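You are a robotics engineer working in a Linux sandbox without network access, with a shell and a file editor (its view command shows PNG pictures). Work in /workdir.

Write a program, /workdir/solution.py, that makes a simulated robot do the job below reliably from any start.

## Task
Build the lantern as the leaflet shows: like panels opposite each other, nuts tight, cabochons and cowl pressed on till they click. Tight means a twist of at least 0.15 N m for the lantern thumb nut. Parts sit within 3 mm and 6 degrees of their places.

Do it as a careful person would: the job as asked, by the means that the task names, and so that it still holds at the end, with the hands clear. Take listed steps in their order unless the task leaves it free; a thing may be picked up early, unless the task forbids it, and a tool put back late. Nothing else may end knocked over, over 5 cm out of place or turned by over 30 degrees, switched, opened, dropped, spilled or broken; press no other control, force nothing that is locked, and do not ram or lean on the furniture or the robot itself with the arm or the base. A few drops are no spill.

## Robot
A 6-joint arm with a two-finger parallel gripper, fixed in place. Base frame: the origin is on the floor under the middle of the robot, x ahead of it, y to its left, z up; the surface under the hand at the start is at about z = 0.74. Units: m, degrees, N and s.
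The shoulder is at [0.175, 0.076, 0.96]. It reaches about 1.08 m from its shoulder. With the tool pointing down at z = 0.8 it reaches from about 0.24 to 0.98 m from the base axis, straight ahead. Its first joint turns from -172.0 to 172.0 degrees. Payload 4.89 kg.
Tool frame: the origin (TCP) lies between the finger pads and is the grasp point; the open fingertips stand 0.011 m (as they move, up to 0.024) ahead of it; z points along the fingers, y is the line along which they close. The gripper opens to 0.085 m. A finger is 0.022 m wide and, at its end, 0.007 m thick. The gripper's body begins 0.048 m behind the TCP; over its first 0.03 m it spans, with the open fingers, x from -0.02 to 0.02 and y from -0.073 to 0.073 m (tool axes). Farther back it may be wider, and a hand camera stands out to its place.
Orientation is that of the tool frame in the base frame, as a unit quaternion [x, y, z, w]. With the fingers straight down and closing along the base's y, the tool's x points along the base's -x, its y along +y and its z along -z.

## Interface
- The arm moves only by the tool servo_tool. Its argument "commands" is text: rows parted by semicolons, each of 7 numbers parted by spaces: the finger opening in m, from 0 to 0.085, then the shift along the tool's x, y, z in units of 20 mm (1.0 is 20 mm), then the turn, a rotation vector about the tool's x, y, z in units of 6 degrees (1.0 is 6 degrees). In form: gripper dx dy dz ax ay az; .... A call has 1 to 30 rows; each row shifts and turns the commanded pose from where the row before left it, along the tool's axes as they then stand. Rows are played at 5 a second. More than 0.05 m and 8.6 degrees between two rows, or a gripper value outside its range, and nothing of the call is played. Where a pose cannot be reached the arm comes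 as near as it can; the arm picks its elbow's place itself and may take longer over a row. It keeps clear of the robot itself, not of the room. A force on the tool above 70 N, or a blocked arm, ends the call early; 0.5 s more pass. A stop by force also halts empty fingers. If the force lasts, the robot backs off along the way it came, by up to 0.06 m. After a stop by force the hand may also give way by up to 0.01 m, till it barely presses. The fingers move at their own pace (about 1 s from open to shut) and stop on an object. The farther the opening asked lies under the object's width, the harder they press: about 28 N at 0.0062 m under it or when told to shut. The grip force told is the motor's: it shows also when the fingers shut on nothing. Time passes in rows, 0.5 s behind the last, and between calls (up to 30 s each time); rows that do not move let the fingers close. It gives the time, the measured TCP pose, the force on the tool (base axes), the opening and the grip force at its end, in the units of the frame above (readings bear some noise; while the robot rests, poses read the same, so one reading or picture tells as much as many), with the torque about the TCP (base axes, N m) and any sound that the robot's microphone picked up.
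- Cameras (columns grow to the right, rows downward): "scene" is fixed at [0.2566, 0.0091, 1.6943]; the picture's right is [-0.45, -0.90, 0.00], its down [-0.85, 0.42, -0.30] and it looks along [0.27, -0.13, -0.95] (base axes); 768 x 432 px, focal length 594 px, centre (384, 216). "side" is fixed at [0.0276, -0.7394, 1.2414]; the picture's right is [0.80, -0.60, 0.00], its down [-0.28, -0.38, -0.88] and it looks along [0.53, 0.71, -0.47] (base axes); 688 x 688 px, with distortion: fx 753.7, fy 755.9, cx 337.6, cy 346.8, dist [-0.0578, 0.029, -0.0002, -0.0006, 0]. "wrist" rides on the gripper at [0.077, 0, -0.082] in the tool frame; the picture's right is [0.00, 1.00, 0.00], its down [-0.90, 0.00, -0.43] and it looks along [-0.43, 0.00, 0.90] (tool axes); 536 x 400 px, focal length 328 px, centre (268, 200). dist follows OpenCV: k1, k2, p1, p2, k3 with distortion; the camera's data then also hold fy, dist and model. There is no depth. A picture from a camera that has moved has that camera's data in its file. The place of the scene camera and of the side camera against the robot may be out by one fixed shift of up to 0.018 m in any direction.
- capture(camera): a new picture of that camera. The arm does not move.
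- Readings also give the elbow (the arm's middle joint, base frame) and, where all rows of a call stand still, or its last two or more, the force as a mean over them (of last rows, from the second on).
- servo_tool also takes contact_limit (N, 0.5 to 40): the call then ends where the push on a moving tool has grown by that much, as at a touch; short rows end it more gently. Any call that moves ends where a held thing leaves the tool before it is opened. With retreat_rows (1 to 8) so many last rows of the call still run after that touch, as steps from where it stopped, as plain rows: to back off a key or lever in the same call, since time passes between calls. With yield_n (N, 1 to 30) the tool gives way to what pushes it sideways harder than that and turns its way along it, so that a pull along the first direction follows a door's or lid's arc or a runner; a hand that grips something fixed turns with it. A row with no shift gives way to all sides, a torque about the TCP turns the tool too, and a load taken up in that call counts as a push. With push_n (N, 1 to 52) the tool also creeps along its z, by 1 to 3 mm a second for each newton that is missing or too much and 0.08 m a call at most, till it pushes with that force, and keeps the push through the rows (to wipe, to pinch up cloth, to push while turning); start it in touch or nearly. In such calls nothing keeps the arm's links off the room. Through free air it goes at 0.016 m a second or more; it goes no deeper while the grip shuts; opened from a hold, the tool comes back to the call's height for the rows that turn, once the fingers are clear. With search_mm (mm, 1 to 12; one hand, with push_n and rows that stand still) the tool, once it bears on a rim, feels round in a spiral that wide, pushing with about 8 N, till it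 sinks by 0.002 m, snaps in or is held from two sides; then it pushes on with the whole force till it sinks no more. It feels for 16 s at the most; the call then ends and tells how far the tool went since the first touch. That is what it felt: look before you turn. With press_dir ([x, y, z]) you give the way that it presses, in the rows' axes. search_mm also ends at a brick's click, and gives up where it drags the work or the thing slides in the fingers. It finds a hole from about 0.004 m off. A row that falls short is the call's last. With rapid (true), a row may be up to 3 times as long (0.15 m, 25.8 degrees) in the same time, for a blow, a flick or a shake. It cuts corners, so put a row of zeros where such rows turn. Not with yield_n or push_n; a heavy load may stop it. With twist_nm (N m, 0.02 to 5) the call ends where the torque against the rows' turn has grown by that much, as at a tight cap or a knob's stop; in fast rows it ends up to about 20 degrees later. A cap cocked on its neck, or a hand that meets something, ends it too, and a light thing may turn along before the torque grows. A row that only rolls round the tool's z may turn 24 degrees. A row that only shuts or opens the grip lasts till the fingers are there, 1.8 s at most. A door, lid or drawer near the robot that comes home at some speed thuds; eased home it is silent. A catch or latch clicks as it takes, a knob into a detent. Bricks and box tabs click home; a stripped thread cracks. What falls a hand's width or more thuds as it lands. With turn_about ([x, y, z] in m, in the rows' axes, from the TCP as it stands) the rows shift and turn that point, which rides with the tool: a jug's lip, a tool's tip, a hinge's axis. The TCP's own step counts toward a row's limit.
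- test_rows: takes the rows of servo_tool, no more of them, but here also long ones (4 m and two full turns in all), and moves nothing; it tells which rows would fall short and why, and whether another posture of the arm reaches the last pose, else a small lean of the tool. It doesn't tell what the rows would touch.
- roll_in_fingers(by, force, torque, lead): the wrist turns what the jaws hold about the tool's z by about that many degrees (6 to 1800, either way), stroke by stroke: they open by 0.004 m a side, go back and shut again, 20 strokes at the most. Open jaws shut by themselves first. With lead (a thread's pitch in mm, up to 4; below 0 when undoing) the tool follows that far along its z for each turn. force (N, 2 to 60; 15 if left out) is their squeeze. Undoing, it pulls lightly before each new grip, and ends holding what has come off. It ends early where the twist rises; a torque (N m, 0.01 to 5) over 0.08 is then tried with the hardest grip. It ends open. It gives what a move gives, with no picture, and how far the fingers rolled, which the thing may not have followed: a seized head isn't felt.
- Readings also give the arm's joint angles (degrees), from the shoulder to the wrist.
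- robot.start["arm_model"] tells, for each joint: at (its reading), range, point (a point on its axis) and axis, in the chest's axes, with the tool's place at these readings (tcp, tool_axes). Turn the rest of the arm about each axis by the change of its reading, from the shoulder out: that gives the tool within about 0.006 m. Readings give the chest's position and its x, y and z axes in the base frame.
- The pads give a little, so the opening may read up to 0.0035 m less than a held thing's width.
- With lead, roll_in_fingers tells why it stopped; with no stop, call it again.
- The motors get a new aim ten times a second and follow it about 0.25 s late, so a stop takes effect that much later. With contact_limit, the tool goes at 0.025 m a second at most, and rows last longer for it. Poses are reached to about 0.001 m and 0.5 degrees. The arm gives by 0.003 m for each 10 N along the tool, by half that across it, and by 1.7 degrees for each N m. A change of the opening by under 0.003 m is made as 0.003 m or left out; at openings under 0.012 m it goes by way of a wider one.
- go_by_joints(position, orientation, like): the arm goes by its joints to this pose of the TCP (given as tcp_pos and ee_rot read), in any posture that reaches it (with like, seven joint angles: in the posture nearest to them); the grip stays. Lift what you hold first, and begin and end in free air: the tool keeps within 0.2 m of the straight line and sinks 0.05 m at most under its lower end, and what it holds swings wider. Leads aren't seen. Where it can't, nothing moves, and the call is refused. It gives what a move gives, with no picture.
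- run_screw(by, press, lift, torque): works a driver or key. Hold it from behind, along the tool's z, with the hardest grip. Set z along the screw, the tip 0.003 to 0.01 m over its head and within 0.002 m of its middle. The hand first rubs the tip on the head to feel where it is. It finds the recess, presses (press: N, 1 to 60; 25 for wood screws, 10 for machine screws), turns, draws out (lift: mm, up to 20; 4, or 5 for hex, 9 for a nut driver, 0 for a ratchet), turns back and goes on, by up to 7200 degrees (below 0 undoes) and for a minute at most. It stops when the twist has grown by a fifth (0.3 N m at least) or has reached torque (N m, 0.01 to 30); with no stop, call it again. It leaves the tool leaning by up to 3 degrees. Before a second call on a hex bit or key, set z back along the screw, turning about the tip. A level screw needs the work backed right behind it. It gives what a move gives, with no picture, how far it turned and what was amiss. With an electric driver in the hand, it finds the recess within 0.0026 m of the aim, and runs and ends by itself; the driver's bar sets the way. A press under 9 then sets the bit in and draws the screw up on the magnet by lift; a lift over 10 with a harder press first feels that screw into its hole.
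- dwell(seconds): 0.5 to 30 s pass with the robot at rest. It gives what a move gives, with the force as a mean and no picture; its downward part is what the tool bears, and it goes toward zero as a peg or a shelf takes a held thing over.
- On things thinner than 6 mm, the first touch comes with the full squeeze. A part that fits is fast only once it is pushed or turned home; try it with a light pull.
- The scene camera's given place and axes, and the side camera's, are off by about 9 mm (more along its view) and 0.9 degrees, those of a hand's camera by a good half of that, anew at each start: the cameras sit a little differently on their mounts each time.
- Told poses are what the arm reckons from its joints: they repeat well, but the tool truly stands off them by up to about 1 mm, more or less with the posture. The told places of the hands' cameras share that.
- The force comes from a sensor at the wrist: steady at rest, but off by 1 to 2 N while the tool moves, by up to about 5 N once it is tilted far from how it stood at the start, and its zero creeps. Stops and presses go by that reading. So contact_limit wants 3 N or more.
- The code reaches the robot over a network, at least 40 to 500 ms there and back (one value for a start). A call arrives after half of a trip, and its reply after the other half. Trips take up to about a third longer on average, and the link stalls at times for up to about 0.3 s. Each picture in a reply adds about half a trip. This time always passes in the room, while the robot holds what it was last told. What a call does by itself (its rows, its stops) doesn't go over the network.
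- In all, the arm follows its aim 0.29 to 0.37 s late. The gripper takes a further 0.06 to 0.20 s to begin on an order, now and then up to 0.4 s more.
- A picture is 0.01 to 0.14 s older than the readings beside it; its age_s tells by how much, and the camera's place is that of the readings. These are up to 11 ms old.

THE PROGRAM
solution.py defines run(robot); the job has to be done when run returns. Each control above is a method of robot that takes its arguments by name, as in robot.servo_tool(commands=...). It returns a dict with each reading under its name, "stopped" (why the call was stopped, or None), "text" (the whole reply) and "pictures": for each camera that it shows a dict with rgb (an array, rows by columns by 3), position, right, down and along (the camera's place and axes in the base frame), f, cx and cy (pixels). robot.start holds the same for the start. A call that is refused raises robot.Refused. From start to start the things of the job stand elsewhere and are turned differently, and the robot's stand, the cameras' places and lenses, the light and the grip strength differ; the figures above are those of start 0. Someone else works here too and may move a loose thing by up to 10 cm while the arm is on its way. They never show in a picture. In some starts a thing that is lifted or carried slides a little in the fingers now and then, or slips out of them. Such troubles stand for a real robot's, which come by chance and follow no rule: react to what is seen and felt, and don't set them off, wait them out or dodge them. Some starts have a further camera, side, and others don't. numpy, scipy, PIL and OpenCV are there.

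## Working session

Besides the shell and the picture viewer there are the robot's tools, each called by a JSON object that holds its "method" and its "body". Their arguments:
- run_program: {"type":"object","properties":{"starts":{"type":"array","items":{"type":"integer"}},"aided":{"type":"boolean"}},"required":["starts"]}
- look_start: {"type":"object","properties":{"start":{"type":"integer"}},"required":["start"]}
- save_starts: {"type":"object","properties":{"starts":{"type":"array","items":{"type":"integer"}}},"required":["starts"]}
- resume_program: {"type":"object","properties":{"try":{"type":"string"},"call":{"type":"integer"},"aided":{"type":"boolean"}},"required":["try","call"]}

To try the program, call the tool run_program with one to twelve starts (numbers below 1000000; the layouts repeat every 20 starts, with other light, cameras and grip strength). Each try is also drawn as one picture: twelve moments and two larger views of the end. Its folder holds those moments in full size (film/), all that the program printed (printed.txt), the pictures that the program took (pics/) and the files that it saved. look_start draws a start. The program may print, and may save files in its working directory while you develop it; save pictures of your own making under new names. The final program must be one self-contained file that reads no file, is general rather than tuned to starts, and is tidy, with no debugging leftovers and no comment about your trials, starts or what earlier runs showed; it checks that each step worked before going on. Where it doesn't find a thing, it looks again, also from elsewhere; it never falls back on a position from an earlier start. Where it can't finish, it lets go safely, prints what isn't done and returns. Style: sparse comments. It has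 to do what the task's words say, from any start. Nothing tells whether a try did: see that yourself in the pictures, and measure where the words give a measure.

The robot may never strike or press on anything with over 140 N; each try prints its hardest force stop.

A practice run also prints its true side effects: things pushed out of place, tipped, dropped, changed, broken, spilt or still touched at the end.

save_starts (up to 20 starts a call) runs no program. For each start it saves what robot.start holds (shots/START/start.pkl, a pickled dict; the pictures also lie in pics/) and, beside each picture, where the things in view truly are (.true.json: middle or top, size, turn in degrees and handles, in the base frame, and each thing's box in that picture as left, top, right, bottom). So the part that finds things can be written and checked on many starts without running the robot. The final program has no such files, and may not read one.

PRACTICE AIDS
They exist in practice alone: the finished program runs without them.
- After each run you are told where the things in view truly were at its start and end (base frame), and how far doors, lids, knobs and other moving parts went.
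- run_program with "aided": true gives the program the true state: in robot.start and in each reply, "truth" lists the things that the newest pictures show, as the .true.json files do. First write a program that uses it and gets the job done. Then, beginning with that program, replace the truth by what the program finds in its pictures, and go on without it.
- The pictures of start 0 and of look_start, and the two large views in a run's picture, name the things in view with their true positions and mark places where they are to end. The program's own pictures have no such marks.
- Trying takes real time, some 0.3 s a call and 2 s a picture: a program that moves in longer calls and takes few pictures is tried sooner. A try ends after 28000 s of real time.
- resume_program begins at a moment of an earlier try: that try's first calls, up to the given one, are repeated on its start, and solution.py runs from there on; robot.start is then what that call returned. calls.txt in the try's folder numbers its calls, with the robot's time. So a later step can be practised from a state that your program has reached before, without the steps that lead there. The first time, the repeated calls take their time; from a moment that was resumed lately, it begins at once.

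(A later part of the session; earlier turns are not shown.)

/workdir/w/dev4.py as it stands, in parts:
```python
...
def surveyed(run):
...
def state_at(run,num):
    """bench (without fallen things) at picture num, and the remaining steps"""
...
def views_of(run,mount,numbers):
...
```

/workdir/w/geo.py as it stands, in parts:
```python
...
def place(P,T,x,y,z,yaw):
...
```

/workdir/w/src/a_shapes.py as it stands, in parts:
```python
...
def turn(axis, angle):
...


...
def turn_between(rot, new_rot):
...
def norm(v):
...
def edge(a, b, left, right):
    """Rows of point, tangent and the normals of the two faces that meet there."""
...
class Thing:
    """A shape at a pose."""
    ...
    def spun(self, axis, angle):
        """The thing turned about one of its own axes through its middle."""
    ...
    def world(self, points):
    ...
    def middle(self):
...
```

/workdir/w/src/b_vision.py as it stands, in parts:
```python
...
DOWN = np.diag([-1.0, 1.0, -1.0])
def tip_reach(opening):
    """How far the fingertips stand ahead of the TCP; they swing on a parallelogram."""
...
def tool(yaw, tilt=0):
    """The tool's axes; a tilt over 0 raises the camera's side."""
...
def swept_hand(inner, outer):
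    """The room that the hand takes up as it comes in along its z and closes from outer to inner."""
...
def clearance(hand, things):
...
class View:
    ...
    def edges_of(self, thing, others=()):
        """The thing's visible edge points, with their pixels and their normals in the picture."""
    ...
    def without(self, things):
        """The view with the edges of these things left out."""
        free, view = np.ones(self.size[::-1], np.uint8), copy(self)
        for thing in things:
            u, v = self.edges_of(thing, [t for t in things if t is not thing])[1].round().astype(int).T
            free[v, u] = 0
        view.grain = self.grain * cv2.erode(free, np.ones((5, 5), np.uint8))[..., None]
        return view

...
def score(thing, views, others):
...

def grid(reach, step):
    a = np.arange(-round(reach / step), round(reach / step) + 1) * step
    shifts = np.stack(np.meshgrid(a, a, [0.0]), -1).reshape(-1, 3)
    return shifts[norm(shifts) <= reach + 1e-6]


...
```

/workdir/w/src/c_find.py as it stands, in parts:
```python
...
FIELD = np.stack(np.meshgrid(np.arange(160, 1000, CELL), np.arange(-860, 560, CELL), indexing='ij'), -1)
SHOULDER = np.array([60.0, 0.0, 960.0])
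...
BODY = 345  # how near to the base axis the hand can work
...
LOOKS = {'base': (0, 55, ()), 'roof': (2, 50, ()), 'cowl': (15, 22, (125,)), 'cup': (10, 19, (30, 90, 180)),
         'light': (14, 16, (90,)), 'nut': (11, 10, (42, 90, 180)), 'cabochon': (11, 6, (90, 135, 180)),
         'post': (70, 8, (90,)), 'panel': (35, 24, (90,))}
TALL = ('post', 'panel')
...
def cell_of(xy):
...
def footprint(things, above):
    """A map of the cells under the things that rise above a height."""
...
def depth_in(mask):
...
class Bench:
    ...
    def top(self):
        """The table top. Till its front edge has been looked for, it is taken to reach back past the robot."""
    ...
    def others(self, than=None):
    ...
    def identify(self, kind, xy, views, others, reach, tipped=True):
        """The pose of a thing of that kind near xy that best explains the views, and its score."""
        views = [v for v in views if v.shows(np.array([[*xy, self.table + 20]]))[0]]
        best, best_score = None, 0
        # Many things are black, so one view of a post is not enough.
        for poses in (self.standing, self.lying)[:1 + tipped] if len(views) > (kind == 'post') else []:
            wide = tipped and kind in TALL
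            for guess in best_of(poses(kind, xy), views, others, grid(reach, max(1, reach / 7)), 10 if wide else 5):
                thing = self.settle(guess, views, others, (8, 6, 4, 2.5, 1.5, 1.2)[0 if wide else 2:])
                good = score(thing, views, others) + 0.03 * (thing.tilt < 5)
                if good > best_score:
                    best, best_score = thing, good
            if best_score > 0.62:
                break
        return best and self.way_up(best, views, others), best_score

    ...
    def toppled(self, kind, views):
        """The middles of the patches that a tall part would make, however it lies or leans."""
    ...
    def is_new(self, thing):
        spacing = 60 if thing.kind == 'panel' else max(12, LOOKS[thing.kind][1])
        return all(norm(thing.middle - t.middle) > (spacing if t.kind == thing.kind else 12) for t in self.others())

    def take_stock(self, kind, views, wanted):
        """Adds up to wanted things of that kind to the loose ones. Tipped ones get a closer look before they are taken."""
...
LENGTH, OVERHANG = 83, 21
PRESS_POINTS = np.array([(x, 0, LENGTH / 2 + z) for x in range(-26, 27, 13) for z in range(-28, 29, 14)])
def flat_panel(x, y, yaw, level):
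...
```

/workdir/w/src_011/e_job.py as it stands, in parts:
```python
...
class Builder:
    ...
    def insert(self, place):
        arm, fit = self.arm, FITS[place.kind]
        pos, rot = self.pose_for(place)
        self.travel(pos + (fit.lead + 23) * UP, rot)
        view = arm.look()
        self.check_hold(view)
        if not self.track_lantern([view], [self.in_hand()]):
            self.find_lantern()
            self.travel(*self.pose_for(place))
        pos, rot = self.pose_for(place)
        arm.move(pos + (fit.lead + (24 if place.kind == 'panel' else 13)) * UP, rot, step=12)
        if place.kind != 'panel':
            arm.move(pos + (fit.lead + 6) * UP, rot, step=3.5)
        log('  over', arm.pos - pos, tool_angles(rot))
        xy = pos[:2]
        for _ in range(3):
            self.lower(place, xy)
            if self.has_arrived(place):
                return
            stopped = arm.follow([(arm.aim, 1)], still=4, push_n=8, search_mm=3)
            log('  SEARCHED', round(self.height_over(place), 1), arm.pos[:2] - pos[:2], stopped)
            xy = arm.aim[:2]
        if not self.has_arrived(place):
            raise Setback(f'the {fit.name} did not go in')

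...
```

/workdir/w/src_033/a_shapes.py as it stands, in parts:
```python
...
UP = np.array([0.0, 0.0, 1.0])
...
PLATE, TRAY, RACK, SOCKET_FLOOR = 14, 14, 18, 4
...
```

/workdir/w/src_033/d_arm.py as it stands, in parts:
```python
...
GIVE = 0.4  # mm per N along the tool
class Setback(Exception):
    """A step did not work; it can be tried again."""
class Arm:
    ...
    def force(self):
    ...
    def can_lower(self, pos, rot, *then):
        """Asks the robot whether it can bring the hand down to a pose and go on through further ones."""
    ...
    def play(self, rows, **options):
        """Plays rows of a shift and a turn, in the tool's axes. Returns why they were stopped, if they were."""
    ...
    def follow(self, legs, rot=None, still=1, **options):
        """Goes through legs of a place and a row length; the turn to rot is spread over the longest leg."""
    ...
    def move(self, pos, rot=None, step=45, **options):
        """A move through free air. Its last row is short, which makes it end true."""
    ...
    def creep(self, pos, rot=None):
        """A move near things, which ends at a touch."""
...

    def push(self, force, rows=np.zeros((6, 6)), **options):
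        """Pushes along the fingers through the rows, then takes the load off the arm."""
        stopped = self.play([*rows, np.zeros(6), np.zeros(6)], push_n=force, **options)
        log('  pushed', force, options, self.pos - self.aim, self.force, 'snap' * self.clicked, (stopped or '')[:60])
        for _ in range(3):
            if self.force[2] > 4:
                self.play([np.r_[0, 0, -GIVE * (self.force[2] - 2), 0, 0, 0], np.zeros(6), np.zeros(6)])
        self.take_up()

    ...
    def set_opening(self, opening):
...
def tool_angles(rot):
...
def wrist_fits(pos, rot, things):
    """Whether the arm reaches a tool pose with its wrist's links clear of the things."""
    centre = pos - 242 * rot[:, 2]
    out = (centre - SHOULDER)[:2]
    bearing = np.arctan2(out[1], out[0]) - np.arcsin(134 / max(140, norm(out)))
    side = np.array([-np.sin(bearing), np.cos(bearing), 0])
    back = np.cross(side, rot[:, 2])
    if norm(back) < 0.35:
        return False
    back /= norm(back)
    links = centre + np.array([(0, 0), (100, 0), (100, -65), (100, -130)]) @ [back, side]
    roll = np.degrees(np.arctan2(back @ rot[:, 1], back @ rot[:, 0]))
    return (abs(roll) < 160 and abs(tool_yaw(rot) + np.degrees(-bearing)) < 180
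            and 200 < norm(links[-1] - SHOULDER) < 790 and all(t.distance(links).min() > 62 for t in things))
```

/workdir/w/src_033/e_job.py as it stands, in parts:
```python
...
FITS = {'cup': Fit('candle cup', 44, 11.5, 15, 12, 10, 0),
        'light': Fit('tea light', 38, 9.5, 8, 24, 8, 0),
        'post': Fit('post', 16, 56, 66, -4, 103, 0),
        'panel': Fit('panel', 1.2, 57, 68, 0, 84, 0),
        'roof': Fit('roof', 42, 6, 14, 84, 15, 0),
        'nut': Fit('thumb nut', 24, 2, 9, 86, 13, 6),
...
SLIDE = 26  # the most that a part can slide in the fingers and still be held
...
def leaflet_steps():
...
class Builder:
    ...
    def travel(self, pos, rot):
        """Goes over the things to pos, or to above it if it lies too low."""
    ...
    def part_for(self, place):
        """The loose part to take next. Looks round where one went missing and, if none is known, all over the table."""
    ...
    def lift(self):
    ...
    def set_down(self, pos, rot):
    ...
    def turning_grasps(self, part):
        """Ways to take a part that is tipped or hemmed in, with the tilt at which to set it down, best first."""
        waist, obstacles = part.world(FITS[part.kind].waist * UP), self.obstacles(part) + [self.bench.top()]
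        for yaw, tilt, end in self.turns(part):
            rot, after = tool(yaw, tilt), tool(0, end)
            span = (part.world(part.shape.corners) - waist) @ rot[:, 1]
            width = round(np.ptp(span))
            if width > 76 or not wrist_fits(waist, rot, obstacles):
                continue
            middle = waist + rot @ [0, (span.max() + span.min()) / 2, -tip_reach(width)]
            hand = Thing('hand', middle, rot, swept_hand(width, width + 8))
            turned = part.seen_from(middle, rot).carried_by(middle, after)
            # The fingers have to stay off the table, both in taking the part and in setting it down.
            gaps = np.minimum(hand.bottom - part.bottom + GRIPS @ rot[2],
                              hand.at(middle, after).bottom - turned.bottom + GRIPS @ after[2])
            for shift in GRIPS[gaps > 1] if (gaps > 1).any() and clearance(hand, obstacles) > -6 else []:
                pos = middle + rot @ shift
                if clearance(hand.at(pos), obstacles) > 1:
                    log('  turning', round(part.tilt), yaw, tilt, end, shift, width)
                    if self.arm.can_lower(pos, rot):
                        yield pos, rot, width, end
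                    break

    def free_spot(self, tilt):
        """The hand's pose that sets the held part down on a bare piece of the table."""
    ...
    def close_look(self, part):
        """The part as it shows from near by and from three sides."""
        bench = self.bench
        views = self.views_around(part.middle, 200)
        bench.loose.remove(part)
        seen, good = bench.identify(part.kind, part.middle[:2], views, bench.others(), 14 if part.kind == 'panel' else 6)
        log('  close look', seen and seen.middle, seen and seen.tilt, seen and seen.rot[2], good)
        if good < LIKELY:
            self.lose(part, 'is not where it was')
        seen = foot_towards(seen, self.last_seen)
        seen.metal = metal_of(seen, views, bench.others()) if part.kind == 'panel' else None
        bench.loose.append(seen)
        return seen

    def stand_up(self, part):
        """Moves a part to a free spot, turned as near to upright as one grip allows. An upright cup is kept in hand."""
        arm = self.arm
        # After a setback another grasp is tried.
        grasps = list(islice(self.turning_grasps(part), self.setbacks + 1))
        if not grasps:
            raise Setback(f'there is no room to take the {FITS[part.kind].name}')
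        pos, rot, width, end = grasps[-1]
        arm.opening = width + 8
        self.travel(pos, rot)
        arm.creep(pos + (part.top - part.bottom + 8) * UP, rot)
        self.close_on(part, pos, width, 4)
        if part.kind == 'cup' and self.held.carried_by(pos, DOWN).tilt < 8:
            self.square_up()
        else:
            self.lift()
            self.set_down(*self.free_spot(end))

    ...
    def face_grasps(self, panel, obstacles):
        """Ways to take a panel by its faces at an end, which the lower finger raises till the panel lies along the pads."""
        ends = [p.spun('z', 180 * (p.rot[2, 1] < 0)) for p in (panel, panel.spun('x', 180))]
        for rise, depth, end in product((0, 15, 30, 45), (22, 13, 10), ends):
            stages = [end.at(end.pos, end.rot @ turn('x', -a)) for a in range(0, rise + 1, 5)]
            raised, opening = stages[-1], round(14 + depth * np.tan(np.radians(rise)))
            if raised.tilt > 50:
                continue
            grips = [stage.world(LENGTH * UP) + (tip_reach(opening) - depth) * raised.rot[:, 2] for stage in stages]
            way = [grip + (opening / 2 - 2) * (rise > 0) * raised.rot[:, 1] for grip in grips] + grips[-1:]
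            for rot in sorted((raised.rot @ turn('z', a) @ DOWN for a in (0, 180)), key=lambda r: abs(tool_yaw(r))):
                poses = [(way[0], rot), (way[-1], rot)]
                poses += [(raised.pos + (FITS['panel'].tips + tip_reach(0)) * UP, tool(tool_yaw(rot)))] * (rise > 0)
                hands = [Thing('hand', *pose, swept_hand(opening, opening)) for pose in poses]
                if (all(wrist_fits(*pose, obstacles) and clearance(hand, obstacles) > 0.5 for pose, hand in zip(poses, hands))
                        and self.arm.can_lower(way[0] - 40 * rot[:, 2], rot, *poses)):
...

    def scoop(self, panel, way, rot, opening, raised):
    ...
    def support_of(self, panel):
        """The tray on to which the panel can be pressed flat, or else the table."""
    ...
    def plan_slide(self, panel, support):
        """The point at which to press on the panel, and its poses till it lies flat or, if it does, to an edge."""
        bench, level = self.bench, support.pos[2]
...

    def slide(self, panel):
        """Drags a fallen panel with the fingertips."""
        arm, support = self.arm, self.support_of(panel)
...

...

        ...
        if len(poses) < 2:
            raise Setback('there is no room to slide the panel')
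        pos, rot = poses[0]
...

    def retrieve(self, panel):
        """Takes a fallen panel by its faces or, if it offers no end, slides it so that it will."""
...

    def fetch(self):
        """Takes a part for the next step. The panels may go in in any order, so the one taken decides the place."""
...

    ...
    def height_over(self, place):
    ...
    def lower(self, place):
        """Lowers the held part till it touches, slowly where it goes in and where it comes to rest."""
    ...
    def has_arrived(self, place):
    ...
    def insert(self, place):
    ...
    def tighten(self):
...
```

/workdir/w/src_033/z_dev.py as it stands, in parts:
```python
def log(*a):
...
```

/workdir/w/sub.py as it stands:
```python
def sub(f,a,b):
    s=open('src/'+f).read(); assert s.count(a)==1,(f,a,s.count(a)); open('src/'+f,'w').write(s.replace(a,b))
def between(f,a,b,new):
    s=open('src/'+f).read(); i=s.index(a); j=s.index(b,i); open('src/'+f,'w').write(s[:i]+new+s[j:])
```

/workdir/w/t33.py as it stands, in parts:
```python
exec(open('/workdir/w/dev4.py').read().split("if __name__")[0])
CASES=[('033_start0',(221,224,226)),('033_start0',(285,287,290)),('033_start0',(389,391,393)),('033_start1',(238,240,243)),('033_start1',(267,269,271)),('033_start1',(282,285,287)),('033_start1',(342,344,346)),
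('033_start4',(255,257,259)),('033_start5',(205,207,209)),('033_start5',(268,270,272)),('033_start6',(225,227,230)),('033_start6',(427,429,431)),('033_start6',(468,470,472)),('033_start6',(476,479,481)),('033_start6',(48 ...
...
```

```bash
cd /workdir/w; export OMP_NUM_THREADS=1 OPENBLAS_NUM_THREADS=1; python - <<'E'
from sub import *
sub('b_vision.py','''            u, v = self.edges_of(thing, [t for t in things if t is not thing])[1].round().astype(int).T''','''            u, v = self.edges_of(thing)[1].round().astype(int).T''')
sub('b_vision.py','''def grid(reach, step):''','''def has_own_edges(thing, views, others):
    """Whether two of the views show edges of the thing that the other things don't account for."""
    return sum(score(thing, [view.without(others)], others) > 0.25 for view in views) > 1


def grid(reach, step):''')
sub('c_find.py','''        # Many things are black, so one view of a post is not enough.
        for poses in (self.standing, self.lying)[:1 + tipped] if len(views) > (kind == 'post') else []:''','''        # Many things look like a post or a panel from one side.
        for poses in (self.standing, self.lying)[:1 + tipped] if len(views) > (kind in TALL) else []:''')
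sub('c_find.py','''                if good > best_score:
                    best, best_score = thing, good
            if best_score > 0.62:''','''                if good > max(best_score, 0.3) and (kind != 'panel' or has_own_edges(thing, views, others)):
                    best, best_score = thing, good
            if best_score > 0.62:''')
sub('d_arm.py','''            and 200 < norm(links[-1] - SHOULDER) < 790 and''','''            and 140 < norm(links[-1] - SHOULDER) < 812 and''')
sub('d_arm.py','''    def push(self, force, rows=np.zeros((6, 6)), **options):
        """Pushes along the fingers through the rows, then takes the load off the arm."""
        stopped = self.play([*rows, np.zeros(6), np.zeros(6)], push_n=force, **options)''','''    def push(self, force, rows=np.zeros((6, 6)), **options):
        """Pushes down through the rows, then takes the load off the arm."""
        if self.aim_rot[2, 2] > -0.99:
            options['press_dir'] = (-self.aim_rot[2]).tolist()
        stopped = self.play([*rows, np.zeros(6), np.zeros(6)], push_n=force, **options)''')
sub('d_arm.py','''                self.play([np.r_[0, 0, -GIVE * (self.force[2] - 2), 0, 0, 0], np.zeros(6), np.zeros(6)])''','''                self.play([np.r_[GIVE * (self.force[2] - 2) * self.rot[2], 0, 0, 0], np.zeros(6), np.zeros(6)])''')

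sub('e_job.py','''                    log('  turning', round(part.tilt), yaw, tilt, end, shift, width)
                    if self.arm.can_lower(pos, rot):
                        yield pos, rot, width, end
                    break''','''                    log('  turning', round(part.tilt), yaw, tilt, end, shift, width)
                    yield pos, rot, width, end
                    break''')
sub('e_job.py','''        grasps = list(islice(self.turning_grasps(part), self.setbacks + 1))
''','''        grasps = (grasp for grasp in islice(self.turning_grasps(part), 60) if arm.can_lower(*grasp[:2]))
        grasps = list(islice(grasps, self.setbacks + 1))
''')
between('e_job.py','''        seen, good = bench.identify(part.kind, part.middle[:2], views, bench.others(), 14''','''        log('  close look\'''','''        seen, good = bench.identify(part.kind, part.middle[:2], views, bench.others(), 14 if part.kind == 'panel' else 6)
        # A panel may not have followed the fingers all the way.
        for xy in bench.toppled('panel', views) if part.kind == 'panel' and good < 0.6 else []:
            if norm(xy - part.middle[:2]) < 70:
                seen, good = max((seen, good), bench.identify('panel', xy, views, bench.others(), 18), key=lambda f: f[1])
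''')
sub('e_job.py','''        if not 0.5 < arm.width < 3:
            arm.set_opening(opening)''','''        if not 0.5 < arm.width < 3:
            self.snags.append((way[0], rot))
            arm.set_opening(opening)''')
between('e_job.py','''    def support_of(self, panel):''','''        if not bench.front:''','''    def support_of(self, panel):
        """The tray that the panel lies on, the rack if it reaches on to that, or else the table."""
        bench = self.bench
        for tray in sorted(bench.trays, key=lambda t: -t.pos[2]):
            points = panel.world(panel.shape.skin) if tray.pos[2] > bench.table + TRAY + 1 else panel.middle[None]
            if panel.top > tray.pos[2] - 2 and depth_in(footprint([tray], 0))[cell_of(points[:, :2])].max() > 5:
                return tray
''')
between('e_job.py','''        points = panel.world(PRESS_POINTS)
        press =''','''    def retrieve(self''','''        points = panel.world(PRESS_POINTS)
        merits = footing[cell_of(points[:, :2])].clip(0, 15) - 0.15 * points[:, 2] - 0.05 * norm(points - panel.middle)
        flat = abs(panel.rot[2, 1]) > 0.995 and abs(panel.middle[2] - level) < 5 and costs[0] < 50
        log('  plan', support.kind, level, flat, len(goals), path[0], path[-1], costs.round()[:12])
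        return points[np.argsort(-merits)], path if flat else path[:np.argmax(costs < 5) + 4]

    def drag_poses(self, panel, press, path, level, opening):
        """The hand's poses that keep its fingertips on a point of the panel, as far along the path as there is room."""
        obstacles = [t for t in self.obstacles(panel) if t.top > level + 2]
        spins, hand = path[:, 2] - path[0, 2], swept_hand(opening, opening)

        def poses(yaw, tilt):
            for (x, y, _), spin in zip(path, spins):
                rot = tool(yaw + spin, tilt)
                xy = ([x, y, 0] + turn('z', spin) @ (press - panel.middle) - tip_reach(opening) * rot[:, 2])[:2]
                yield np.array([*xy, level - Thing('hand', np.zeros(3), rot, hand).bottom]), rot

        def is_clear(pose):
            return (norm(pose[0][:2] - 100 * pose[1][:2, 2]) > BODY - 10 and wrist_fits(*pose, self.bench.scenery)
                    and clearance(Thing('hand', *pose, hand), obstacles) > 3)

        yaws = sorted(range(-150, 151, 15), key=lambda yaw: abs(yaw + spins[-1] / 2))
        for tilt, yaw in product((0, 25, -20), yaws):
            yield list(takewhile(is_clear, poses(yaw, tilt)))

    def slide(self, panel):
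        """Drags a fallen panel with the fingertips."""
        arm, support = self.arm, self.support_of(panel)
        points, path = self.plan_slide(panel, support)
        level, best, opening = support.pos[2], [], None
        # Spread fingers turn the panel better, but need more of it and more room.
        for press, spread in [(points[0], 44)] * (norm(points[0] - panel.middle) < 1) + [(point, 16) for point in points[:12]]:
            for poses in self.drag_poses(panel, press, path, level, spread):
                if len(poses) > max(len(best), 1) and arm.can_lower(*poses[0], *poses[4::4][:20]):
                    best, opening = poses, spread
                if len(best) == len(path):
                    break
            if len(best) >= min(len(path), 8):
                break
        log('  slide', len(best), len(path), opening, best and (best[0][0], tool_angles(best[0][1])))
        if not best:
            raise Setback('there is no room to slide the panel')
        pos, rot = best[0]
        arm.opening = opening
        self.travel(pos, rot)
        arm.creep(pos + (panel.top - level + 8) * UP, rot)
        arm.follow([(pos - 3 * UP, 1.5)], contact_limit=4)
        arm.push(6, [np.r_[(b - a) @ axes, turn_between(axes, new_axes)] for (a, axes), (b, new_axes) in zip(best, best[1:])])
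        moved = flat_panel(*path[len(best) - 1], level)
        panel.pos, panel.rot = moved.pos, moved.rot
        arm.move(arm.aim + 20 * UP, step=10)

''')
sub('e_job.py','''        """The point at which to press on the panel, and its poses till it lies flat or, if it does, to an edge."""''','''        """The points at which to press on the panel, best first, and its poses till it lies flat or, if it does, to an edge."""''')
sub('e_job.py','''        scoop = next(self.face_grasps(panel, self.obstacles(panel) + [self.bench.top()]), None)
        if scoop:''','''        scoop = next(self.face_grasps(panel, self.obstacles(panel) + [self.bench.top()]), None)
        if scoop and not any(norm(scoop.way[0] - at) < 15 for at, _ in self.snags):''')
sub('e_job.py','''        for _ in range(8):
            part = self.part_for(place)''','''        for _ in range(10):
            part = self.part_for(place)''')
between('e_job.py','''    def insert(self, place):''','''    def tighten(self)''','''    def insert(self, place, again):
        """Lowers the held part into its place. It is pushed home only if it has been let go there in vain before."""
        fit = FITS[place.kind]
        for pushes in range(4):
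            self.lower(place)
            if self.has_arrived(place):
                return
            height = self.height_over(place)
            engaged = height < fit.lead - 4
            # A part that has slid in the fingers arrives early, so it is judged once the hand is off it.
            if engaged and height < SLIDE and not fit.loose and pushes >= again:
                return
            if pushes < 3:
                self.arm.push(8, **{} if engaged else dict(search_mm=3))
        raise Setback(f'the {fit.name} did not go in')

''')
sub('e_job.py','''                self.insert(place)''','''                self.insert(place, again=part is not None)''')
E
./build.sh; cat > t35.py <<'E'
exec(open('/workdir/w/t33.py').read().split("if __name__=='__main__':\n  for")[0])
for run,ns in CASES[int(sys.argv[1])::2]:
    mount,b,steps=state_at(run,ns[0]); vs=views_of(run,mount,ns); t0=time.time()
    print(run,ns); b.take_stock('panel',vs,2); print('   time',round(time.time()-t0),flush=True)
E
python t35.py 0 > o0.txt 2>&1 & python t35.py 1 > o1.txt 2>&1; wait; cat o0.txt o1.txt
```

```text
1890 solution.py
033_start0 (221, 224, 226)
  found panel [484.21 175.3  743.49] 0 0.58 False
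   time 21
033_start0 (389, 391, 393)
  found panel [384.   -64.71 747.11] 84 0.85 True
  found panel [398.43 102.14 758.19] 90 0.77 True
   time 55
033_start1 (267, 269, 271)
  found panel [ 616.5  -150.84  748.52] 82 0.82 True
   time 21
033_start1 (342, 344, 346)
   time 1
033_start5 (205, 207, 209)
  found panel [480.83 -61.36 753.51] 5 0.62 True
   time 47
033_start6 (225, 227, 230)
  found panel [587.    -8.99 745.65] 83 0.89 True
   time 48
033_start6 (468, 470, 472)
  found panel [ 594.78 -201.48  751.09] 86 0.77 True
   time 24
033_start6 (483, 485, 487)
  found panel [ 564.37 -210.91  739.92] 88 0.31 True
   time 20
033_start0 (285, 287, 290)
  found panel [396.63 -57.93 747.75] 83 0.84 True
   time 21
033_start1 (238, 240, 243)
  found panel [579.6   77.24 744.54] 5 0.85 False
  found panel [564.19  38.38 744.45] 1 0.32 False
  found panel [493.98  56.72 759.21] 89 0.83 False
   time 18
033_start1 (282, 285, 287)
   time 1
033_start4 (255, 257, 259)
  found panel [397.67 -29.97 756.36] 88 0.82 True
   time 23
033_start5 (268, 270, 272)
  found panel [516.01  39.9  759.48] 89 0.8 True
   time 22
033_start6 (427, 429, 431)
  found panel [ 595.42 -206.07  756.43] 90 0.89 True
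   time 22
033_start6 (476, 479, 481)
  found panel [ 600.57 -200.05  748.72] 89 0.87 True
   time 24
```

```bash
cd /workdir/w; export OMP_NUM_THREADS=1 OPENBLAS_NUM_THREADS=1; python - <<'E'
from sub import *
sub('c_find.py','''        spacing = 60 if thing.kind == 'panel' else max(12, LOOKS[thing.kind][1])
''','''        spacing = 60 if thing.kind == 'panel' and thing.upright else max(12, LOOKS[thing.kind][1])
''')
E
cat > t36.py <<'E'
exec(open('/workdir/w/dev4.py').read().split("if __name__")[0])
class FakeArm:
    aim=np.array([500,0,1000.]); aim_rot=DOWN; opening=0; reading=dict(t=0)
    def can_lower(self,*a): return True
    def __getattr__(self,n): return lambda *a,**k: print('   arm',n,*[x.round(1) for x in a if isinstance(x,np.ndarray) and x.ndim==1]) if n in('creep',) else None
def builder(b,steps):
    B=Builder.__new__(Builder); B.arm=FakeArm(); B.bench=b; B.steps=steps; B.held=None; B.snags=[]; B.setbacks=0; B.last_seen=np.zeros(3); B.astray=False
    B.travel=lambda *a:None; B.view_of=None
    return B
if __name__=='__main__':
  mount,b=surveyed('033_start7'); B=builder(b,leaflet_steps())
  for t in b.loose: print(t.kind,t.pos.round(),len(B.grasps(t)),end='; ')
  print()
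  for run,ns,front in [('033_start0',(578,580,582),None),('033_start0',(293,295,297),(244,0)),('033_start4',(307,309,311),(244,0)),('033_start6',(434,436,438),None),('033_start5',(205,207,209),(330,0)),('033_start5',(268,270,272),(330,0))]:
    mount,b,steps=state_at(run,ns[0]); vs=views_of(run,mount,ns); b.front=b.front or front; b.elbow_room=depth_in((b.elbow_room>0)|((FIELD[...,0]>b.front[0])&(FIELD[...,0]<420)&~footprint(b.others(),0))); B=builder(b,steps)
    n=len(b.loose); b.take_stock('panel',vs,1); p=b.loose[-1]; t0=time.time()
    print(run,p.middle.round(),p.upright,len(B.grasps(p)))
    try: B.retrieve(p)
    except Exception as e: print('EXC',repr(e))
    print('   time',round(time.time()-t0),flush=True)
E
python t36.py
```

```text
roof [ 738. -391.  754.] 20; post [728.  34. 744.] 6; post [719. -19. 744.] 6; post [710. -72. 744.] 6; post [737.  88. 744.] 6; panel [568. -24. 744.] 2; panel [637. -36. 744.] 2; panel [655.  77. 744.] 2; panel [585.  88. 744.] 2; cowl [ 620. -537.  754.] 38; cup [ 690. -535.  744.] 38; light [ 774. -568.  754.] 38; nut [ 562. -363.  754.] 38; nut [ 628. -363.  754.] 38; nut [ 612. -474.  754.] 38; nut [ 633. -405.  754.] 38; cabochon [ 562. -414.  754.] 38; cabochon [ 594. -429.  754.] 38; cabochon [ 562. -461.  754.] 38; cabochon [ 562. -555.  754.] 36; 
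  found panel [351.82 -88.95 741.45] 90 0.85 True
033_start0 [383. -62. 741.] False 1
  front (np.float64(244.0), np.float64(-0.0))
  plan table 739.72 True 59 [ 383.42  -62.05 -139.61] [ 264.5 -268.  -180. ] [0. 0. 0. 0. 0. 0. 0. 0. 0. 0. 0. 0.]
EXC TypeError("can't multiply sequence by non-int of type 'numpy.bool'")
   time 5
  found panel [396.85 -57.88 747.32] 83 0.84 True
033_start0 [429. -33. 753.] False 1
  plan tray 757.72 False 16 [ 429.43  -32.74 -142.34] [461.98 210.48 -89.99] [120. 120. 120. 120. 104.  40.   0.   0.   0.   0.   0.   0.]
EXC TypeError("can't multiply sequence by non-int of type 'numpy.bool'")
   time 5
  found panel [396.83 -27.82 756.6 ] 88 0.83 True
033_start4 [426.   2. 758.] False 0
  plan tray 757.94 False 17 [425.72   1.94  45.86] [483.98 251.99  88.79] [150. 128. 120. 120. 120. 104.  40.   0.   0.   0.   0.   0.]
EXC TypeError("can't multiply sequence by non-int of type 'numpy.bool'")
   time 5
  found panel [ 595.22 -206.09  756.74] 90 0.88 True
033_start6 [ 557. -222.  757.] False 2
  front (np.float64(394.0), np.float64(-0.0))
  plan table 740.81 False 61 [ 556.87 -221.96   22.49] [ 414.5 -236.     0. ] [553. 360. 203.  54.   0.   0.   0.   0.   0.   0.   0.   0.]
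EXC TypeError("can't multiply sequence by non-int of type 'numpy.bool'")
   time 5
  found panel [480.83 -61.36 753.51] 5 0.62 True
033_start5 [477. -63. 795.] True 0
  front (330, 0)
  plan table 740.6 False 58 [477.41 -62.53  17.1 ] [350.5 244.    0. ] [1100.  832.  551.  445.  350.  267.  158.   69.   20.    1.    0.    0.]
EXC TypeError("can't multiply sequence by non-int of type 'numpy.bool'")
   time 6
  found panel [516.01  39.9  759.48] 89 0.8 True
033_start5 [528.   0. 760.] False 2
  plan tray 758.6 False 12 [527.98   0.17 106.77] [574.94 210.35  90.02] [108.  40.   0.   0.   0.   0.   0.   0.   0.   0.   0.   0.]
EXC TypeError("can't multiply sequence by non-int of type 'numpy.bool'")
   time 5
```

```bash
cd /workdir/w; export OMP_NUM_THREADS=1 OPENBLAS_NUM_THREADS=1; python - <<'E'
from sub import *
sub('e_job.py','''        for press, spread in [(points[0], 44)] * (norm(points[0] - panel.middle) < 1) + [(point, 16) for point in points[:12]]:''','''        spreads = [(point, 44) for point in points[:1] if norm(point - panel.middle) < 1]
        for press, spread in spreads + [(point, 16) for point in points[:12]]:''')
between('e_job.py','''    def retrieve(self, panel):''','''    def fetch(self)''','''    def lay_flat(self, panel, obstacles):
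        """Takes a steep panel wherever it has a free edge and lets it lean over on a free spot."""
        for angle, aside in product((0, 90), (0, 13, -13, 26, -26)):
            shifted = panel.spun('y', angle)
            shifted.pos += aside * shifted.rot[:, 0]
            scoop = next(self.face_grasps(shifted, obstacles), None)
            if scoop and len(scoop.way) == 2:
                self.scoop(panel, *scoop)
                self.lift()
                pos, rot = self.free_spot(0)
                return self.set_down(pos, rot @ turn('x', 20))
        raise Setback('there is no room to take the panel')

    def retrieve(self, panel):
        """Takes a fallen panel by its faces or, if it offers no end, moves it so that it will."""
        obstacles = self.obstacles(panel) + [self.bench.top()]
        scoop = next(self.face_grasps(panel, obstacles), None)
        if scoop:
            self.scoop(panel, *scoop)
        elif abs(panel.rot[2, 1]) > 0.75:
            self.slide(panel)
        else:
            self.lay_flat(panel, obstacles)

''')
sub('e_job.py','''            if raised.tilt > 50:
                continue
            grips = [stage.world(LENGTH * UP) + (tip_reach(opening) - depth) * raised.rot[:, 2] for stage in stages]
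''','''            grips = [stage.world(LENGTH * UP) + (tip_reach(opening) - depth) * raised.rot[:, 2] for stage in stages]
            if raised.tilt > 50 or any(norm(end.world(LENGTH * UP) - at) < 15 for at, _ in self.snags):
                continue
''')
sub('e_job.py','''            self.snags.append((way[0], rot))
''','''            self.snags.append((way[0] + 8 * rot[:, 2], rot))
''')
E
./build.sh; python t36.py | tail -n +2
```

```text
1907 solution.py
  found panel [351.82 -88.95 741.45] 90 0.85 True
033_start0 [383. -62. 741.] False 1
  front (np.float64(244.0), np.float64(-0.0))
  plan table 739.72 True 59 [ 383.42  -62.05 -139.61] [ 264.5 -268.  -180. ] [0. 0. 0. 0. 0. 0. 0. 0. 0. 0. 0. 0.]
  slide 28 28 44 (array([383.42, -62.05, 761.8 ]), array([15.,  0.]))
   arm creep [383.4 -62.1 772.4]
   time 5
  found panel [396.85 -57.88 747.32] 83 0.84 True
033_start0 [429. -33. 753.] False 1
  plan tray 757.72 False 16 [ 429.43  -32.74 -142.34] [461.98 210.48 -89.99] [120. 120. 120. 120. 104.  40.   0.   0.   0.   0.   0.   0.]
  slide 10 10 16 (array([435.31,   4.34, 782.17]), array([-15.,   0.]))
   arm creep [435.3   4.3 796.4]
   time 5
  found panel [396.83 -27.82 756.6 ] 88 0.83 True
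033_start4 [426.   2. 758.] False 0
  plan tray 757.94 False 17 [425.72   1.94  45.86] [483.98 251.99  88.79] [150. 128. 120. 120. 120. 104.  40.   0.   0.   0.   0.   0.]
  slide 11 11 44 (array([425.72,   1.94, 780.02]), array([-75.,   0.]))
   arm creep [425.7   1.9 790.4]
   time 4
  found panel [ 595.22 -206.09  756.74] 90 0.88 True
033_start6 [ 557. -222.  757.] False 2
  front (np.float64(394.0), np.float64(-0.0))
  plan table 740.81 False 61 [ 556.87 -221.96   22.49] [ 414.5 -236.     0. ] [553. 360. 203.  54.   0.   0.   0.   0.   0.   0.   0.   0.]
  slide 8 8 16 (array([ 547.58, -199.55,  765.26]), array([-0.,  0.]))
   arm creep [ 547.6 -199.5  804. ]
   time 5
  found panel [480.83 -61.36 753.51] 5 0.62 True
033_start5 [477. -63. 795.] True 0
  scoop [469.96 -51.33 838.7 ] 2 -72.92 14 4.99
   arm creep [467.3 -52.2 870.6]
EXC TypeError("unsupported operand type(s) for -: 'function' and 'float'")
   time 1
  found panel [516.01  39.9  759.48] 89 0.8 True
033_start5 [528.   0. 760.] False 2
  plan tray 758.6 False 12 [527.98   0.17 106.77] [574.94 210.35  90.02] [108.  40.   0.   0.   0.   0.   0.   0.   0.   0.   0.   0.]
  slide 6 6 16 (array([523.94,  13.57, 783.05]), array([-15.,   0.]))
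   arm creep [523.9  13.6 793.6]
   time 5
```

```bash
cd /workdir/w; export OMP_NUM_THREADS=1 OPENBLAS_NUM_THREADS=1; python - <<'E'
from sub import *
sub('e_job.py','''            if raised.tilt > 50 or any(norm(end.world(LENGTH * UP) - at) < 15 for at, _ in self.snags):
                continue
            way = [grip + (opening / 2 - 2) * (rise > 0) * raised.rot[:, 1] for grip in grips] + grips[-1:]
''','''            way = [grip + (opening / 2 - 2) * (rise > 0) * raised.rot[:, 1] for grip in grips] + grips[-1:]
            if raised.tilt > 50 or any(norm(way[0] - at) < 20 for at, _ in self.snags):
                continue
''')
sub('e_job.py','''            self.snags.append((way[0] + 8 * rot[:, 2], rot))
''','''            self.snags.append((way[0], rot))
''')
E
./build.sh x_drop.py
```

```text
1954 solution.py
```

{"method": "run_program", "body": {"starts": [0,1,4,5,6,7]}}

```text
start 0: the program ran to its end; ended at 1066 s after 793 calls; force stops 0; side effects: none; picture: runs/034_start0/film.png
truly, at the start (base frame, m): lantern base middle [0.491, -0.146, 0.796], turned -90.0 degrees; grooved post middle [0.556, 0.196, 0.788], turned -90.0 degrees; grooved post middle [0.556, 0.142, 0.788], turned -90.0 degrees; grooved post middle [0.556, 0.088, 0.788], turned -90.0 degrees; grooved post middle [0.556, 0.034, 0.788], turned -90.0 degrees; brass lantern panel middle [0.406, 0.172, 0.785], turned -90.0 degrees; brass lantern panel middle [0.476, 0.058, 0.785], turned -90.0 degrees; copper lantern panel middle [0.406, 0.058, 0.785], turned -90.0 degrees; copper lantern panel middle [0.476, 0.172, 0.785], turned -90.0 degrees; candle cup middle [0.492, -0.438, 0.754], turned -90.0 degrees; tea light middle [0.554, -0.412, 0.762],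 turned 173.0 degrees; lantern roof middle [0.538, -0.312, 0.765], turned -90.0 degrees; lantern thumb nut middle [0.5, -0.03, 0.747], turned 95.0 degrees; resin cabochon middle [0.392, -0.307, 0.762], turned 124.0 degrees; lantern thumb nut middle [0.428, -0.318, 0.761], turned -90.0 degrees; resin cabochon middle [0.362, -0.362, 0.762], turned -90.0 degrees
truly, at the end (base frame, m): lantern base middle [0.491, -0.146, 0.796], turned -90.0 degrees; grooved post middle [0.536, -0.19, 0.794], turned -89.0 degrees; grooved post middle [0.446, -0.19, 0.794], turned -90.0 degrees; grooved post middle [0.446, -0.101, 0.794], turned -92.0 degrees; grooved post middle [0.536, -0.101, 0.794], turned -90.0 degrees; brass lantern panel middle [0.446, -0.146, 0.795], turned -90.0 degrees; brass lantern panel middle [0.536, -0.146, 0.795], turned -91.0 degrees; copper lantern panel middle [0.491, -0.101, 0.795], turned 0.0 degrees; copper lantern panel middle [0.491, -0.191, 0.795], turned 180.0 degrees; candle cup middle [0.491, -0.146, 0.776], turned -89.0 degrees; tea light middle [0.492, -0.145, 0.786], turned 172.0 degrees; lantern roof middle [0.538, -0.312, 0.765], turned -90.0 degrees; lantern thumb nut middle [0.497, -0.011, 0.747], turned 76.0 degrees; resin cabochon middle [0.392, -0.307, 0.762], turned 124.0 degrees; lantern thumb nut middle [0.428, -0.318, 0.761], turned -90.0 degrees; resin cabochon middle [0.362, -0.362, 0.762], turned -90.0 degrees
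Setback: dropped on purpose
Setback: dropped on purpose
left 0 drops 2

start 1: the program ran to its end; ended at 1650 s after 980 calls; force stops 0; side effects: none; picture: runs/034_start1/film.png
truly, at the start (base frame, m): lantern base middle [0.586, -0.227, 0.796], turned 65.0 degrees; grooved post middle [0.659, 0.095, 0.788], turned -95.0 degrees; grooved post middle [0.655, 0.041, 0.788], turned -95.0 degrees; grooved post middle [0.65, -0.013, 0.788], turned -95.0 degrees; grooved post middle [0.645, -0.067, 0.788], turned -95.0 degrees; brass lantern panel middle [0.508, 0.084, 0.785], turned -95.0 degrees; brass lantern panel middle [0.568, -0.036, 0.785], turned -95.0 degrees; copper lantern panel middle [0.498, -0.029, 0.785], turned -95.0 degrees; copper lantern panel middle [0.578, 0.078, 0.785], turned -95.0 degrees; candle cup middle [0.598, -0.534, 0.754], turned -88.0 degrees; tea light middle [0.676, -0.531, 0.762], turned -88.0 degrees; lantern roof middle [0.64, -0.406, 0.765], turned -88.0 degrees; lantern thumb nut middle [0.528, -0.362, 0.761], turned -88.0 degrees; resin cabochon middle [0.499, -0.457, 0.762], turned -176.0 degrees; lantern thumb nut middle [0.53, -0.416, 0.761], turned -88.0 degrees; resin cabochon middle [0.471, -0.403, 0.762], turned -29.0 degrees
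truly, at the end (base frame, m): lantern base middle [0.586, -0.227, 0.796], turned 65.0 degrees; grooved post middle [0.646, -0.205, 0.794], turned -115.0 degrees; grooved post middle [0.608, -0.287, 0.794], turned -115.0 degrees; grooved post middle [0.526, -0.249, 0.794], turned -115.0 degrees; grooved post middle [0.564, -0.168, 0.794], turned -115.0 degrees; brass lantern panel middle [0.567, -0.268, 0.795], turned 155.0 degrees; brass lantern panel middle [0.605, -0.187, 0.795], turned -25.0 degrees; copper lantern panel middle [0.546, -0.209, 0.795], turned -115.0 degrees; copper lantern panel middle [0.582, 0.056, 0.795], turned -93.0 degrees; candle cup middle [0.586, -0.227, 0.776], turned -82.0 degrees; tea light middle [0.585, -0.228, 0.786], turned -82.0 degrees; lantern roof middle [0.471, -0.421, 0.765], turned -137.0 degrees; lantern thumb nut middle [0.499, -0.305, 0.747], turned 75.0 degrees; resin cabochon middle [0.44, -0.485, 0.762], turned -89.0 degrees; lantern thumb nut middle [0.44, -0.307, 0.747], turned 144.0 degrees; resin cabochon middle [0.38, -0.412, 0.748], turned 140.0 degrees
Setback: dropped on purpose
Setback: dropped on purpose
Setback: stopped in row 4: the held thing left the tool; the commanded pose is now the measured one
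Setback: the panel did not come between the fingers
Setback: the panel is not where it was
Setback: stopped in row 9: the force on the tool changed by as much as was asked; the commanded pose now lies on the row's line, as far along as the tool got
Setback: stopped in row 10: the force on the tool changed by as much as was asked; the commanded pose now lies on the row's line, as far along as the tool got
Setback: the panel did not come between the fingers
Setback: stopped in row 10: the force on the tool changed by as much as was asked; the commanded pose now lies on the row's line, as far along as the tool got
Setback: stopped in row 10: the force on the tool changed by as much as was asked; the commanded pose now lies on the row's line, as far along as the tool got
Setback: the panel did not come between the fingers
Setback: the panel did not come between the fingers
Setback: stopped in row 9: the force on the tool changed by as much as was asked; the commanded pose now lies on the row's line, as far along as the tool got
Stopped: the panel could not be fitted
left 1 drops 2

start 4: the program ran to its end; ended at 3302 s after 4133 calls; force stops 0; side effects: none; picture: runs/034_start4/film.png
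truly, at the start (base frame, m): lantern base middle [0.463, -0.089, 0.796], turned 25.0 degrees; grooved post middle [0.577, 0.237, 0.788], turned -91.0 degrees; grooved post middle [0.576, 0.183, 0.788], turned -91.0 degrees; grooved post middle [0.575, 0.129, 0.788], turned -91.0 degrees; grooved post middle [0.574, 0.075, 0.788], turned -91.0 degrees; brass lantern panel middle [0.427, 0.216, 0.785], turned -91.0 degrees; brass lantern panel middle [0.495, 0.1, 0.785], turned -91.0 degrees; copper lantern panel middle [0.425, 0.102, 0.785], turned -91.0 degrees; copper lantern panel middle [0.497, 0.214, 0.785], turned -91.0 degrees; candle cup middle [0.492, -0.388, 0.754], turned -90.0 degrees; tea light middle [0.571, -0.361, 0.762], turned 151.0 degrees; lantern roof middle [0.538, -0.262, 0.765], turned -90.0 degrees; lantern thumb nut middle [0.428, -0.214, 0.761], turned -90.0 degrees; resin cabochon middle [0.362, -0.265, 0.762], turned -90.0 degrees; lantern thumb nut middle [0.428, -0.268, 0.761], turned -90.0 degrees; resin cabochon middle [0.362, -0.312, 0.762], turned -90.0 degrees
truly, at the end (base frame, m): lantern base middle [0.463, -0.089, 0.796], turned 25.0 degrees; grooved post middle [0.523, -0.11, 0.794], turned -65.0 degrees; grooved post middle [0.441, -0.149, 0.794], turned -65.0 degrees; grooved post middle [0.403, -0.067, 0.794], turned -64.0 degrees; grooved post middle [0.484, -0.029, 0.794], turned -67.0 degrees; brass lantern panel middle [0.422, -0.108, 0.795], turned -65.0 degrees; brass lantern panel middle [0.503, -0.069, 0.795], turned -65.0 degrees; copper lantern panel middle [0.536, -0.012, 0.741], turned -134.0 degrees; copper lantern panel middle [0.444, -0.048, 0.795], turned -155.0 degrees; candle cup middle [0.463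, -0.089, 0.776], turned -94.0 degrees; tea light middle [0.463, -0.089, 0.786], turned 147.0 degrees; lantern roof middle [0.538, -0.262, 0.765], turned -90.0 degrees; lantern thumb nut middle [0.428, -0.214, 0.761], turned -90.0 degrees; resin cabochon middle [0.362, -0.265, 0.762], turned -90.0 degrees; lantern thumb nut middle [0.428, -0.268, 0.761], turned -90.0 degrees; resin cabochon middle [0.362, -0.312, 0.762], turned -90.0 degrees
Setback: dropped on purpose
Setback: dropped on purpose
Setback: the panel would not stand upright
Setback: the panel is not where it was
Setback: the panel is not where it was
Setback: the panel is not where it was
Setback: the panel is not where it was
Setback: the panel is not where it was
Setback: the panel is not where it was
Setback: the panel is not where it was
Setback: the panel is not where it was
Stopped: the panel could not be fitted
left 1 drops 2

start 5: the program ran to its end; ended at 1465 s after 704 calls; force stops 0; side effects: none; picture: runs/034_start5/film.png
truly, at the start (base frame, m): lantern base middle [0.525, -0.104, 0.796], turned -74.0 degrees; grooved post middle [0.606, 0.196, 0.788], turned -90.0 degrees; grooved post middle [0.606, 0.142, 0.788], turned -90.0 degrees; grooved post middle [0.606, 0.088, 0.788], turned -90.0 degrees; grooved post middle [0.606, 0.034, 0.788], turned -90.0 degrees; brass lantern panel middle [0.456, 0.172, 0.785], turned -90.0 degrees; brass lantern panel middle [0.526, 0.058, 0.785], turned -90.0 degrees; copper lantern panel middle [0.456, 0.058, 0.785], turned -90.0 degrees; copper lantern panel middle [0.526, 0.172, 0.785], turned -90.0 degrees; candle cup middle [0.542, -0.438, 0.754], turned -90.0 degrees; tea light middle [0.62, -0.438, 0.762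], turned -90.0 degrees; lantern roof middle [0.588, -0.312, 0.765], turned -90.0 degrees; lantern thumb nut middle [0.478, -0.264, 0.761], turned -90.0 degrees; resin cabochon middle [0.412, -0.315, 0.762], turned -90.0 degrees; lantern thumb nut middle [0.497, -0.362, 0.761], turned 1.0 degrees; resin cabochon middle [0.412, -0.362, 0.762], turned -90.0 degrees
truly, at the end (base frame, m): lantern base middle [0.525, -0.104, 0.796], turned -74.0 degrees; grooved post middle [0.581, -0.135, 0.794], turned -73.0 degrees; grooved post middle [0.494, -0.16, 0.794], turned -74.0 degrees; grooved post middle [0.47, -0.074, 0.794], turned -74.0 degrees; grooved post middle [0.556, -0.049, 0.794], turned -74.0 degrees; brass lantern panel middle [0.482, -0.117, 0.795], turned -74.0 degrees; brass lantern panel middle [0.568, -0.092, 0.795], turned -74.0 degrees; copper lantern panel middle [0.605, 0.199, 0.759], turned 0.0 degrees; copper lantern panel middle [0.513, -0.062, 0.795], turned -164.0 degrees; candle cup middle [0.525, -0.104, 0.776], turned -88.0 degrees; tea light middle [0.526, -0.105, 0.786], turned -88.0 degrees; lantern roof middle [0.588, -0.312, 0.765], turned -90.0 degrees; lantern thumb nut middle [0.478, -0.264, 0.761], turned -90.0 degrees; resin cabochon middle [0.412, -0.315, 0.762], turned -90.0 degrees; lantern thumb nut middle [0.497, -0.362, 0.761], turned 1.0 degrees; resin cabochon middle [0.412, -0.362, 0.762], turned -90.0 degrees
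Setback: dropped on purpose
Setback: dropped on purpose
Setback: dropped on purpose
Setback: the panel did not come between the fingers
Setback: the panel did not come between the fingers
Setback: the panel did not come between the fingers
Setback: the panel did not come between the fingers
Setback: the panel did not come between the fingers
Setback: there is no edge to slide the panel to
Setback: there is no edge to slide the panel to
Setback: there is no edge to slide the panel to
Setback: there is no edge to slide the panel to
Stopped: the panel could not be fitted
left 1 drops 3

start 6: the program ran to its end; ended at 951 s after 603 calls; force stops 0; side effects: none; picture: runs/034_start6/film.png
truly, at the start (base frame, m): lantern base middle [0.657, -0.122, 0.796], turned 119.0 degrees; grooved post middle [0.689, 0.183, 0.788], turned -94.0 degrees; grooved post middle [0.686, 0.129, 0.788], turned -94.0 degrees; grooved post middle [0.682, 0.075, 0.788], turned -94.0 degrees; grooved post middle [0.679, 0.021, 0.788], turned -94.0 degrees; brass lantern panel middle [0.538, 0.168, 0.785], turned -94.0 degrees; brass lantern panel middle [0.601, 0.05, 0.785], turned -94.0 degrees; copper lantern panel middle [0.531, 0.054, 0.785], turned -94.0 degrees; copper lantern panel middle [0.608, 0.164, 0.785], turned -94.0 degrees; candle cup middle [0.642, -0.438, 0.754], turned -90.0 degrees; tea light middle [0.72, -0.438, 0.762], turned -90.0 degrees; lantern roof middle [0.688, -0.312, 0.765], turned -90.0 degrees; lantern thumb nut middle [0.578, -0.264, 0.761], turned -90.0 degrees; resin cabochon middle [0.512, -0.315, 0.762], turned -90.0 degrees; lantern thumb nut middle [0.52, -0.466, 0.761], turned 175.0 degrees; resin cabochon middle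 [0.512, -0.362, 0.762], turned -90.0 degrees
truly, at the end (base frame, m): lantern base middle [0.657, -0.122, 0.796], turned 119.0 degrees; grooved post middle [0.718, -0.139, 0.794], turned -63.0 degrees; grooved post middle [0.64, -0.183, 0.794], turned -59.0 degrees; grooved post middle [0.595, -0.105, 0.794], turned -62.0 degrees; grooved post middle [0.674, -0.061, 0.794], turned -60.0 degrees; brass lantern panel middle [0.617, -0.145, 0.795], turned -61.0 degrees; brass lantern panel middle [0.697, -0.1, 0.795], turned -61.0 degrees; copper lantern panel middle [0.635, -0.082, 0.795], turned -151.0 degrees; copper lantern panel middle [0.667, -0.139, 0.838], turned 178.0 degrees; candle cup middle [0.657, -0.122, 0.776], turned -89.0 degrees; tea light middle [0.657, -0.121, 0.786], turned -91.0 degrees; lantern roof middle [0.67, -0.313, 0.765], turned -90.0 degrees; lantern thumb nut middle [0.578, -0.264, 0.761], turned -90.0 degrees; resin cabochon middle [0.512, -0.315, 0.762], turned -90.0 degrees; lantern thumb nut middle [0.52, -0.466, 0.761], turned 175.0 degrees; resin cabochon middle [0.512, -0.362, 0.762], turned -90.0 degrees
Setback: stopped in row 6: the held thing left the tool; the commanded pose is now the measured one
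Setback: stopped in row 7: the held thing left the tool; the commanded pose is now the measured one
Setback: dropped on purpose
Setback: stopped in row 10: the force on the tool changed by as much as was asked; the commanded pose now lies on the row's line, as far along as the tool got
Setback: stopped in row 10: the force on the tool changed by as much as was asked; the commanded pose now lies on the row's line, as far along as the tool got
Setback: stopped in row 10: the force on the tool changed by as much as was asked; the commanded pose now lies on the row's line, as far along as the tool got
Setback: stopped in row 10: the force on the tool changed by as much as was asked; the commanded pose now lies on the row's line, as far along as the tool got
Setback: stopped in row 10: the force on the tool changed by as much as was asked; the commanded pose now lies on the row's line, as far along as the tool got
Setback: stopped in row 10: the force on the tool changed by as much as was asked; the commanded pose now lies on the row's line, as far along as the tool got
Setback: stopped in row 11: the force on the tool changed by as much as was asked; the commanded pose now lies on the row's line, as far along as the tool got
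Setback: stopped in row 10: the force on the tool changed by as much as was asked; the commanded pose now lies on the row's line, as far along as the tool got
Stopped: the panel could not be fitted
left 1 drops 2

start 7: the program ran to its end; ended at 205 s after 93 calls; force stops 0; side effects: none; picture: runs/034_start7/film.png
truly, at the start (base frame, m): lantern base middle [0.667, -0.206, 0.796], turned -176.0 degrees; grooved post middle [0.737, 0.087, 0.788], turned -99.0 degrees; grooved post middle [0.728, 0.033, 0.788], turned -99.0 degrees; grooved post middle [0.719, -0.02, 0.788], turned -99.0 degrees; grooved post middle [0.71, -0.073, 0.788], turned -99.0 degrees; brass lantern panel middle [0.585, 0.087, 0.785], turned -99.0 degrees; brass lantern panel middle [0.635, -0.037, 0.785], turned -99.0 degrees; copper lantern panel middle [0.566, -0.025, 0.785], turned -99.0 degrees; copper lantern panel middle [0.654, 0.076, 0.785], turned -99.0 degrees; candle cup middle [0.692, -0.538, 0.754], turned -90.0 degrees; tea light middle [0.774, -0.569, 0.762], turned -35.0 degrees; lantern roof middle [0.738, -0.392, 0.765], turned 109.0 degrees; lantern thumb nut middle [0.628, -0.364, 0.761], turned -90.0 degrees; resin cabochon middle [0.562, -0.415, 0.762], turned -90.0 degrees; lantern thumb nut middle [0.633, -0.406, 0.761], turned 46.0 degrees; resin cabochon middle [0.562, -0.462, 0.762], turned -90.0 degrees
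truly, at the end (base frame, m): lantern base middle [0.667, -0.206, 0.796], turned -176.0 degrees; grooved post middle [0.737, 0.087, 0.788], turned -99.0 degrees; grooved post middle [0.728, 0.033, 0.788], turned -99.0 degrees; grooved post middle [0.719, -0.02, 0.788], turned -99.0 degrees; grooved post middle [0.71, -0.073, 0.788], turned -99.0 degrees; brass lantern panel middle [0.585, 0.087, 0.785], turned -99.0 degrees; brass lantern panel middle [0.635, -0.037, 0.785], turned -99.0 degrees; copper lantern panel middle [0.566, -0.025, 0.785], turned -99.0 degrees; copper lantern panel middle [0.654, 0.076, 0.785], turned -99.0 degrees; candle cup middle [0.667, -0.206, 0.776], turned -83.0 degrees; tea light middle [0.774, -0.569, 0.762], turned -35.0 degrees; lantern roof middle [0.738, -0.392, 0.765], turned 109.0 degrees; lantern thumb nut middle [0.628, -0.364, 0.761], turned -90.0 degrees; resin cabochon middle [0.562, -0.415, 0.762], turned -90.0 degrees; lantern thumb nut middle [0.633, -0.406, 0.761], turned 46.0 degrees; resin cabochon middle [0.562, -0.462, 0.762], turned -90.0 degrees
Setback: the arm did not get there
Setback: the arm did not get there
Setback: the arm did not get there
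Setback: the arm did not get there
Setback: the arm did not get there
Setback: the arm did not get there
Setback: the arm did not get there
Setback: the arm did not get there
Setback: the arm did not get there
Stopped: the tea light could not be fitted
left 9 drops 0
```

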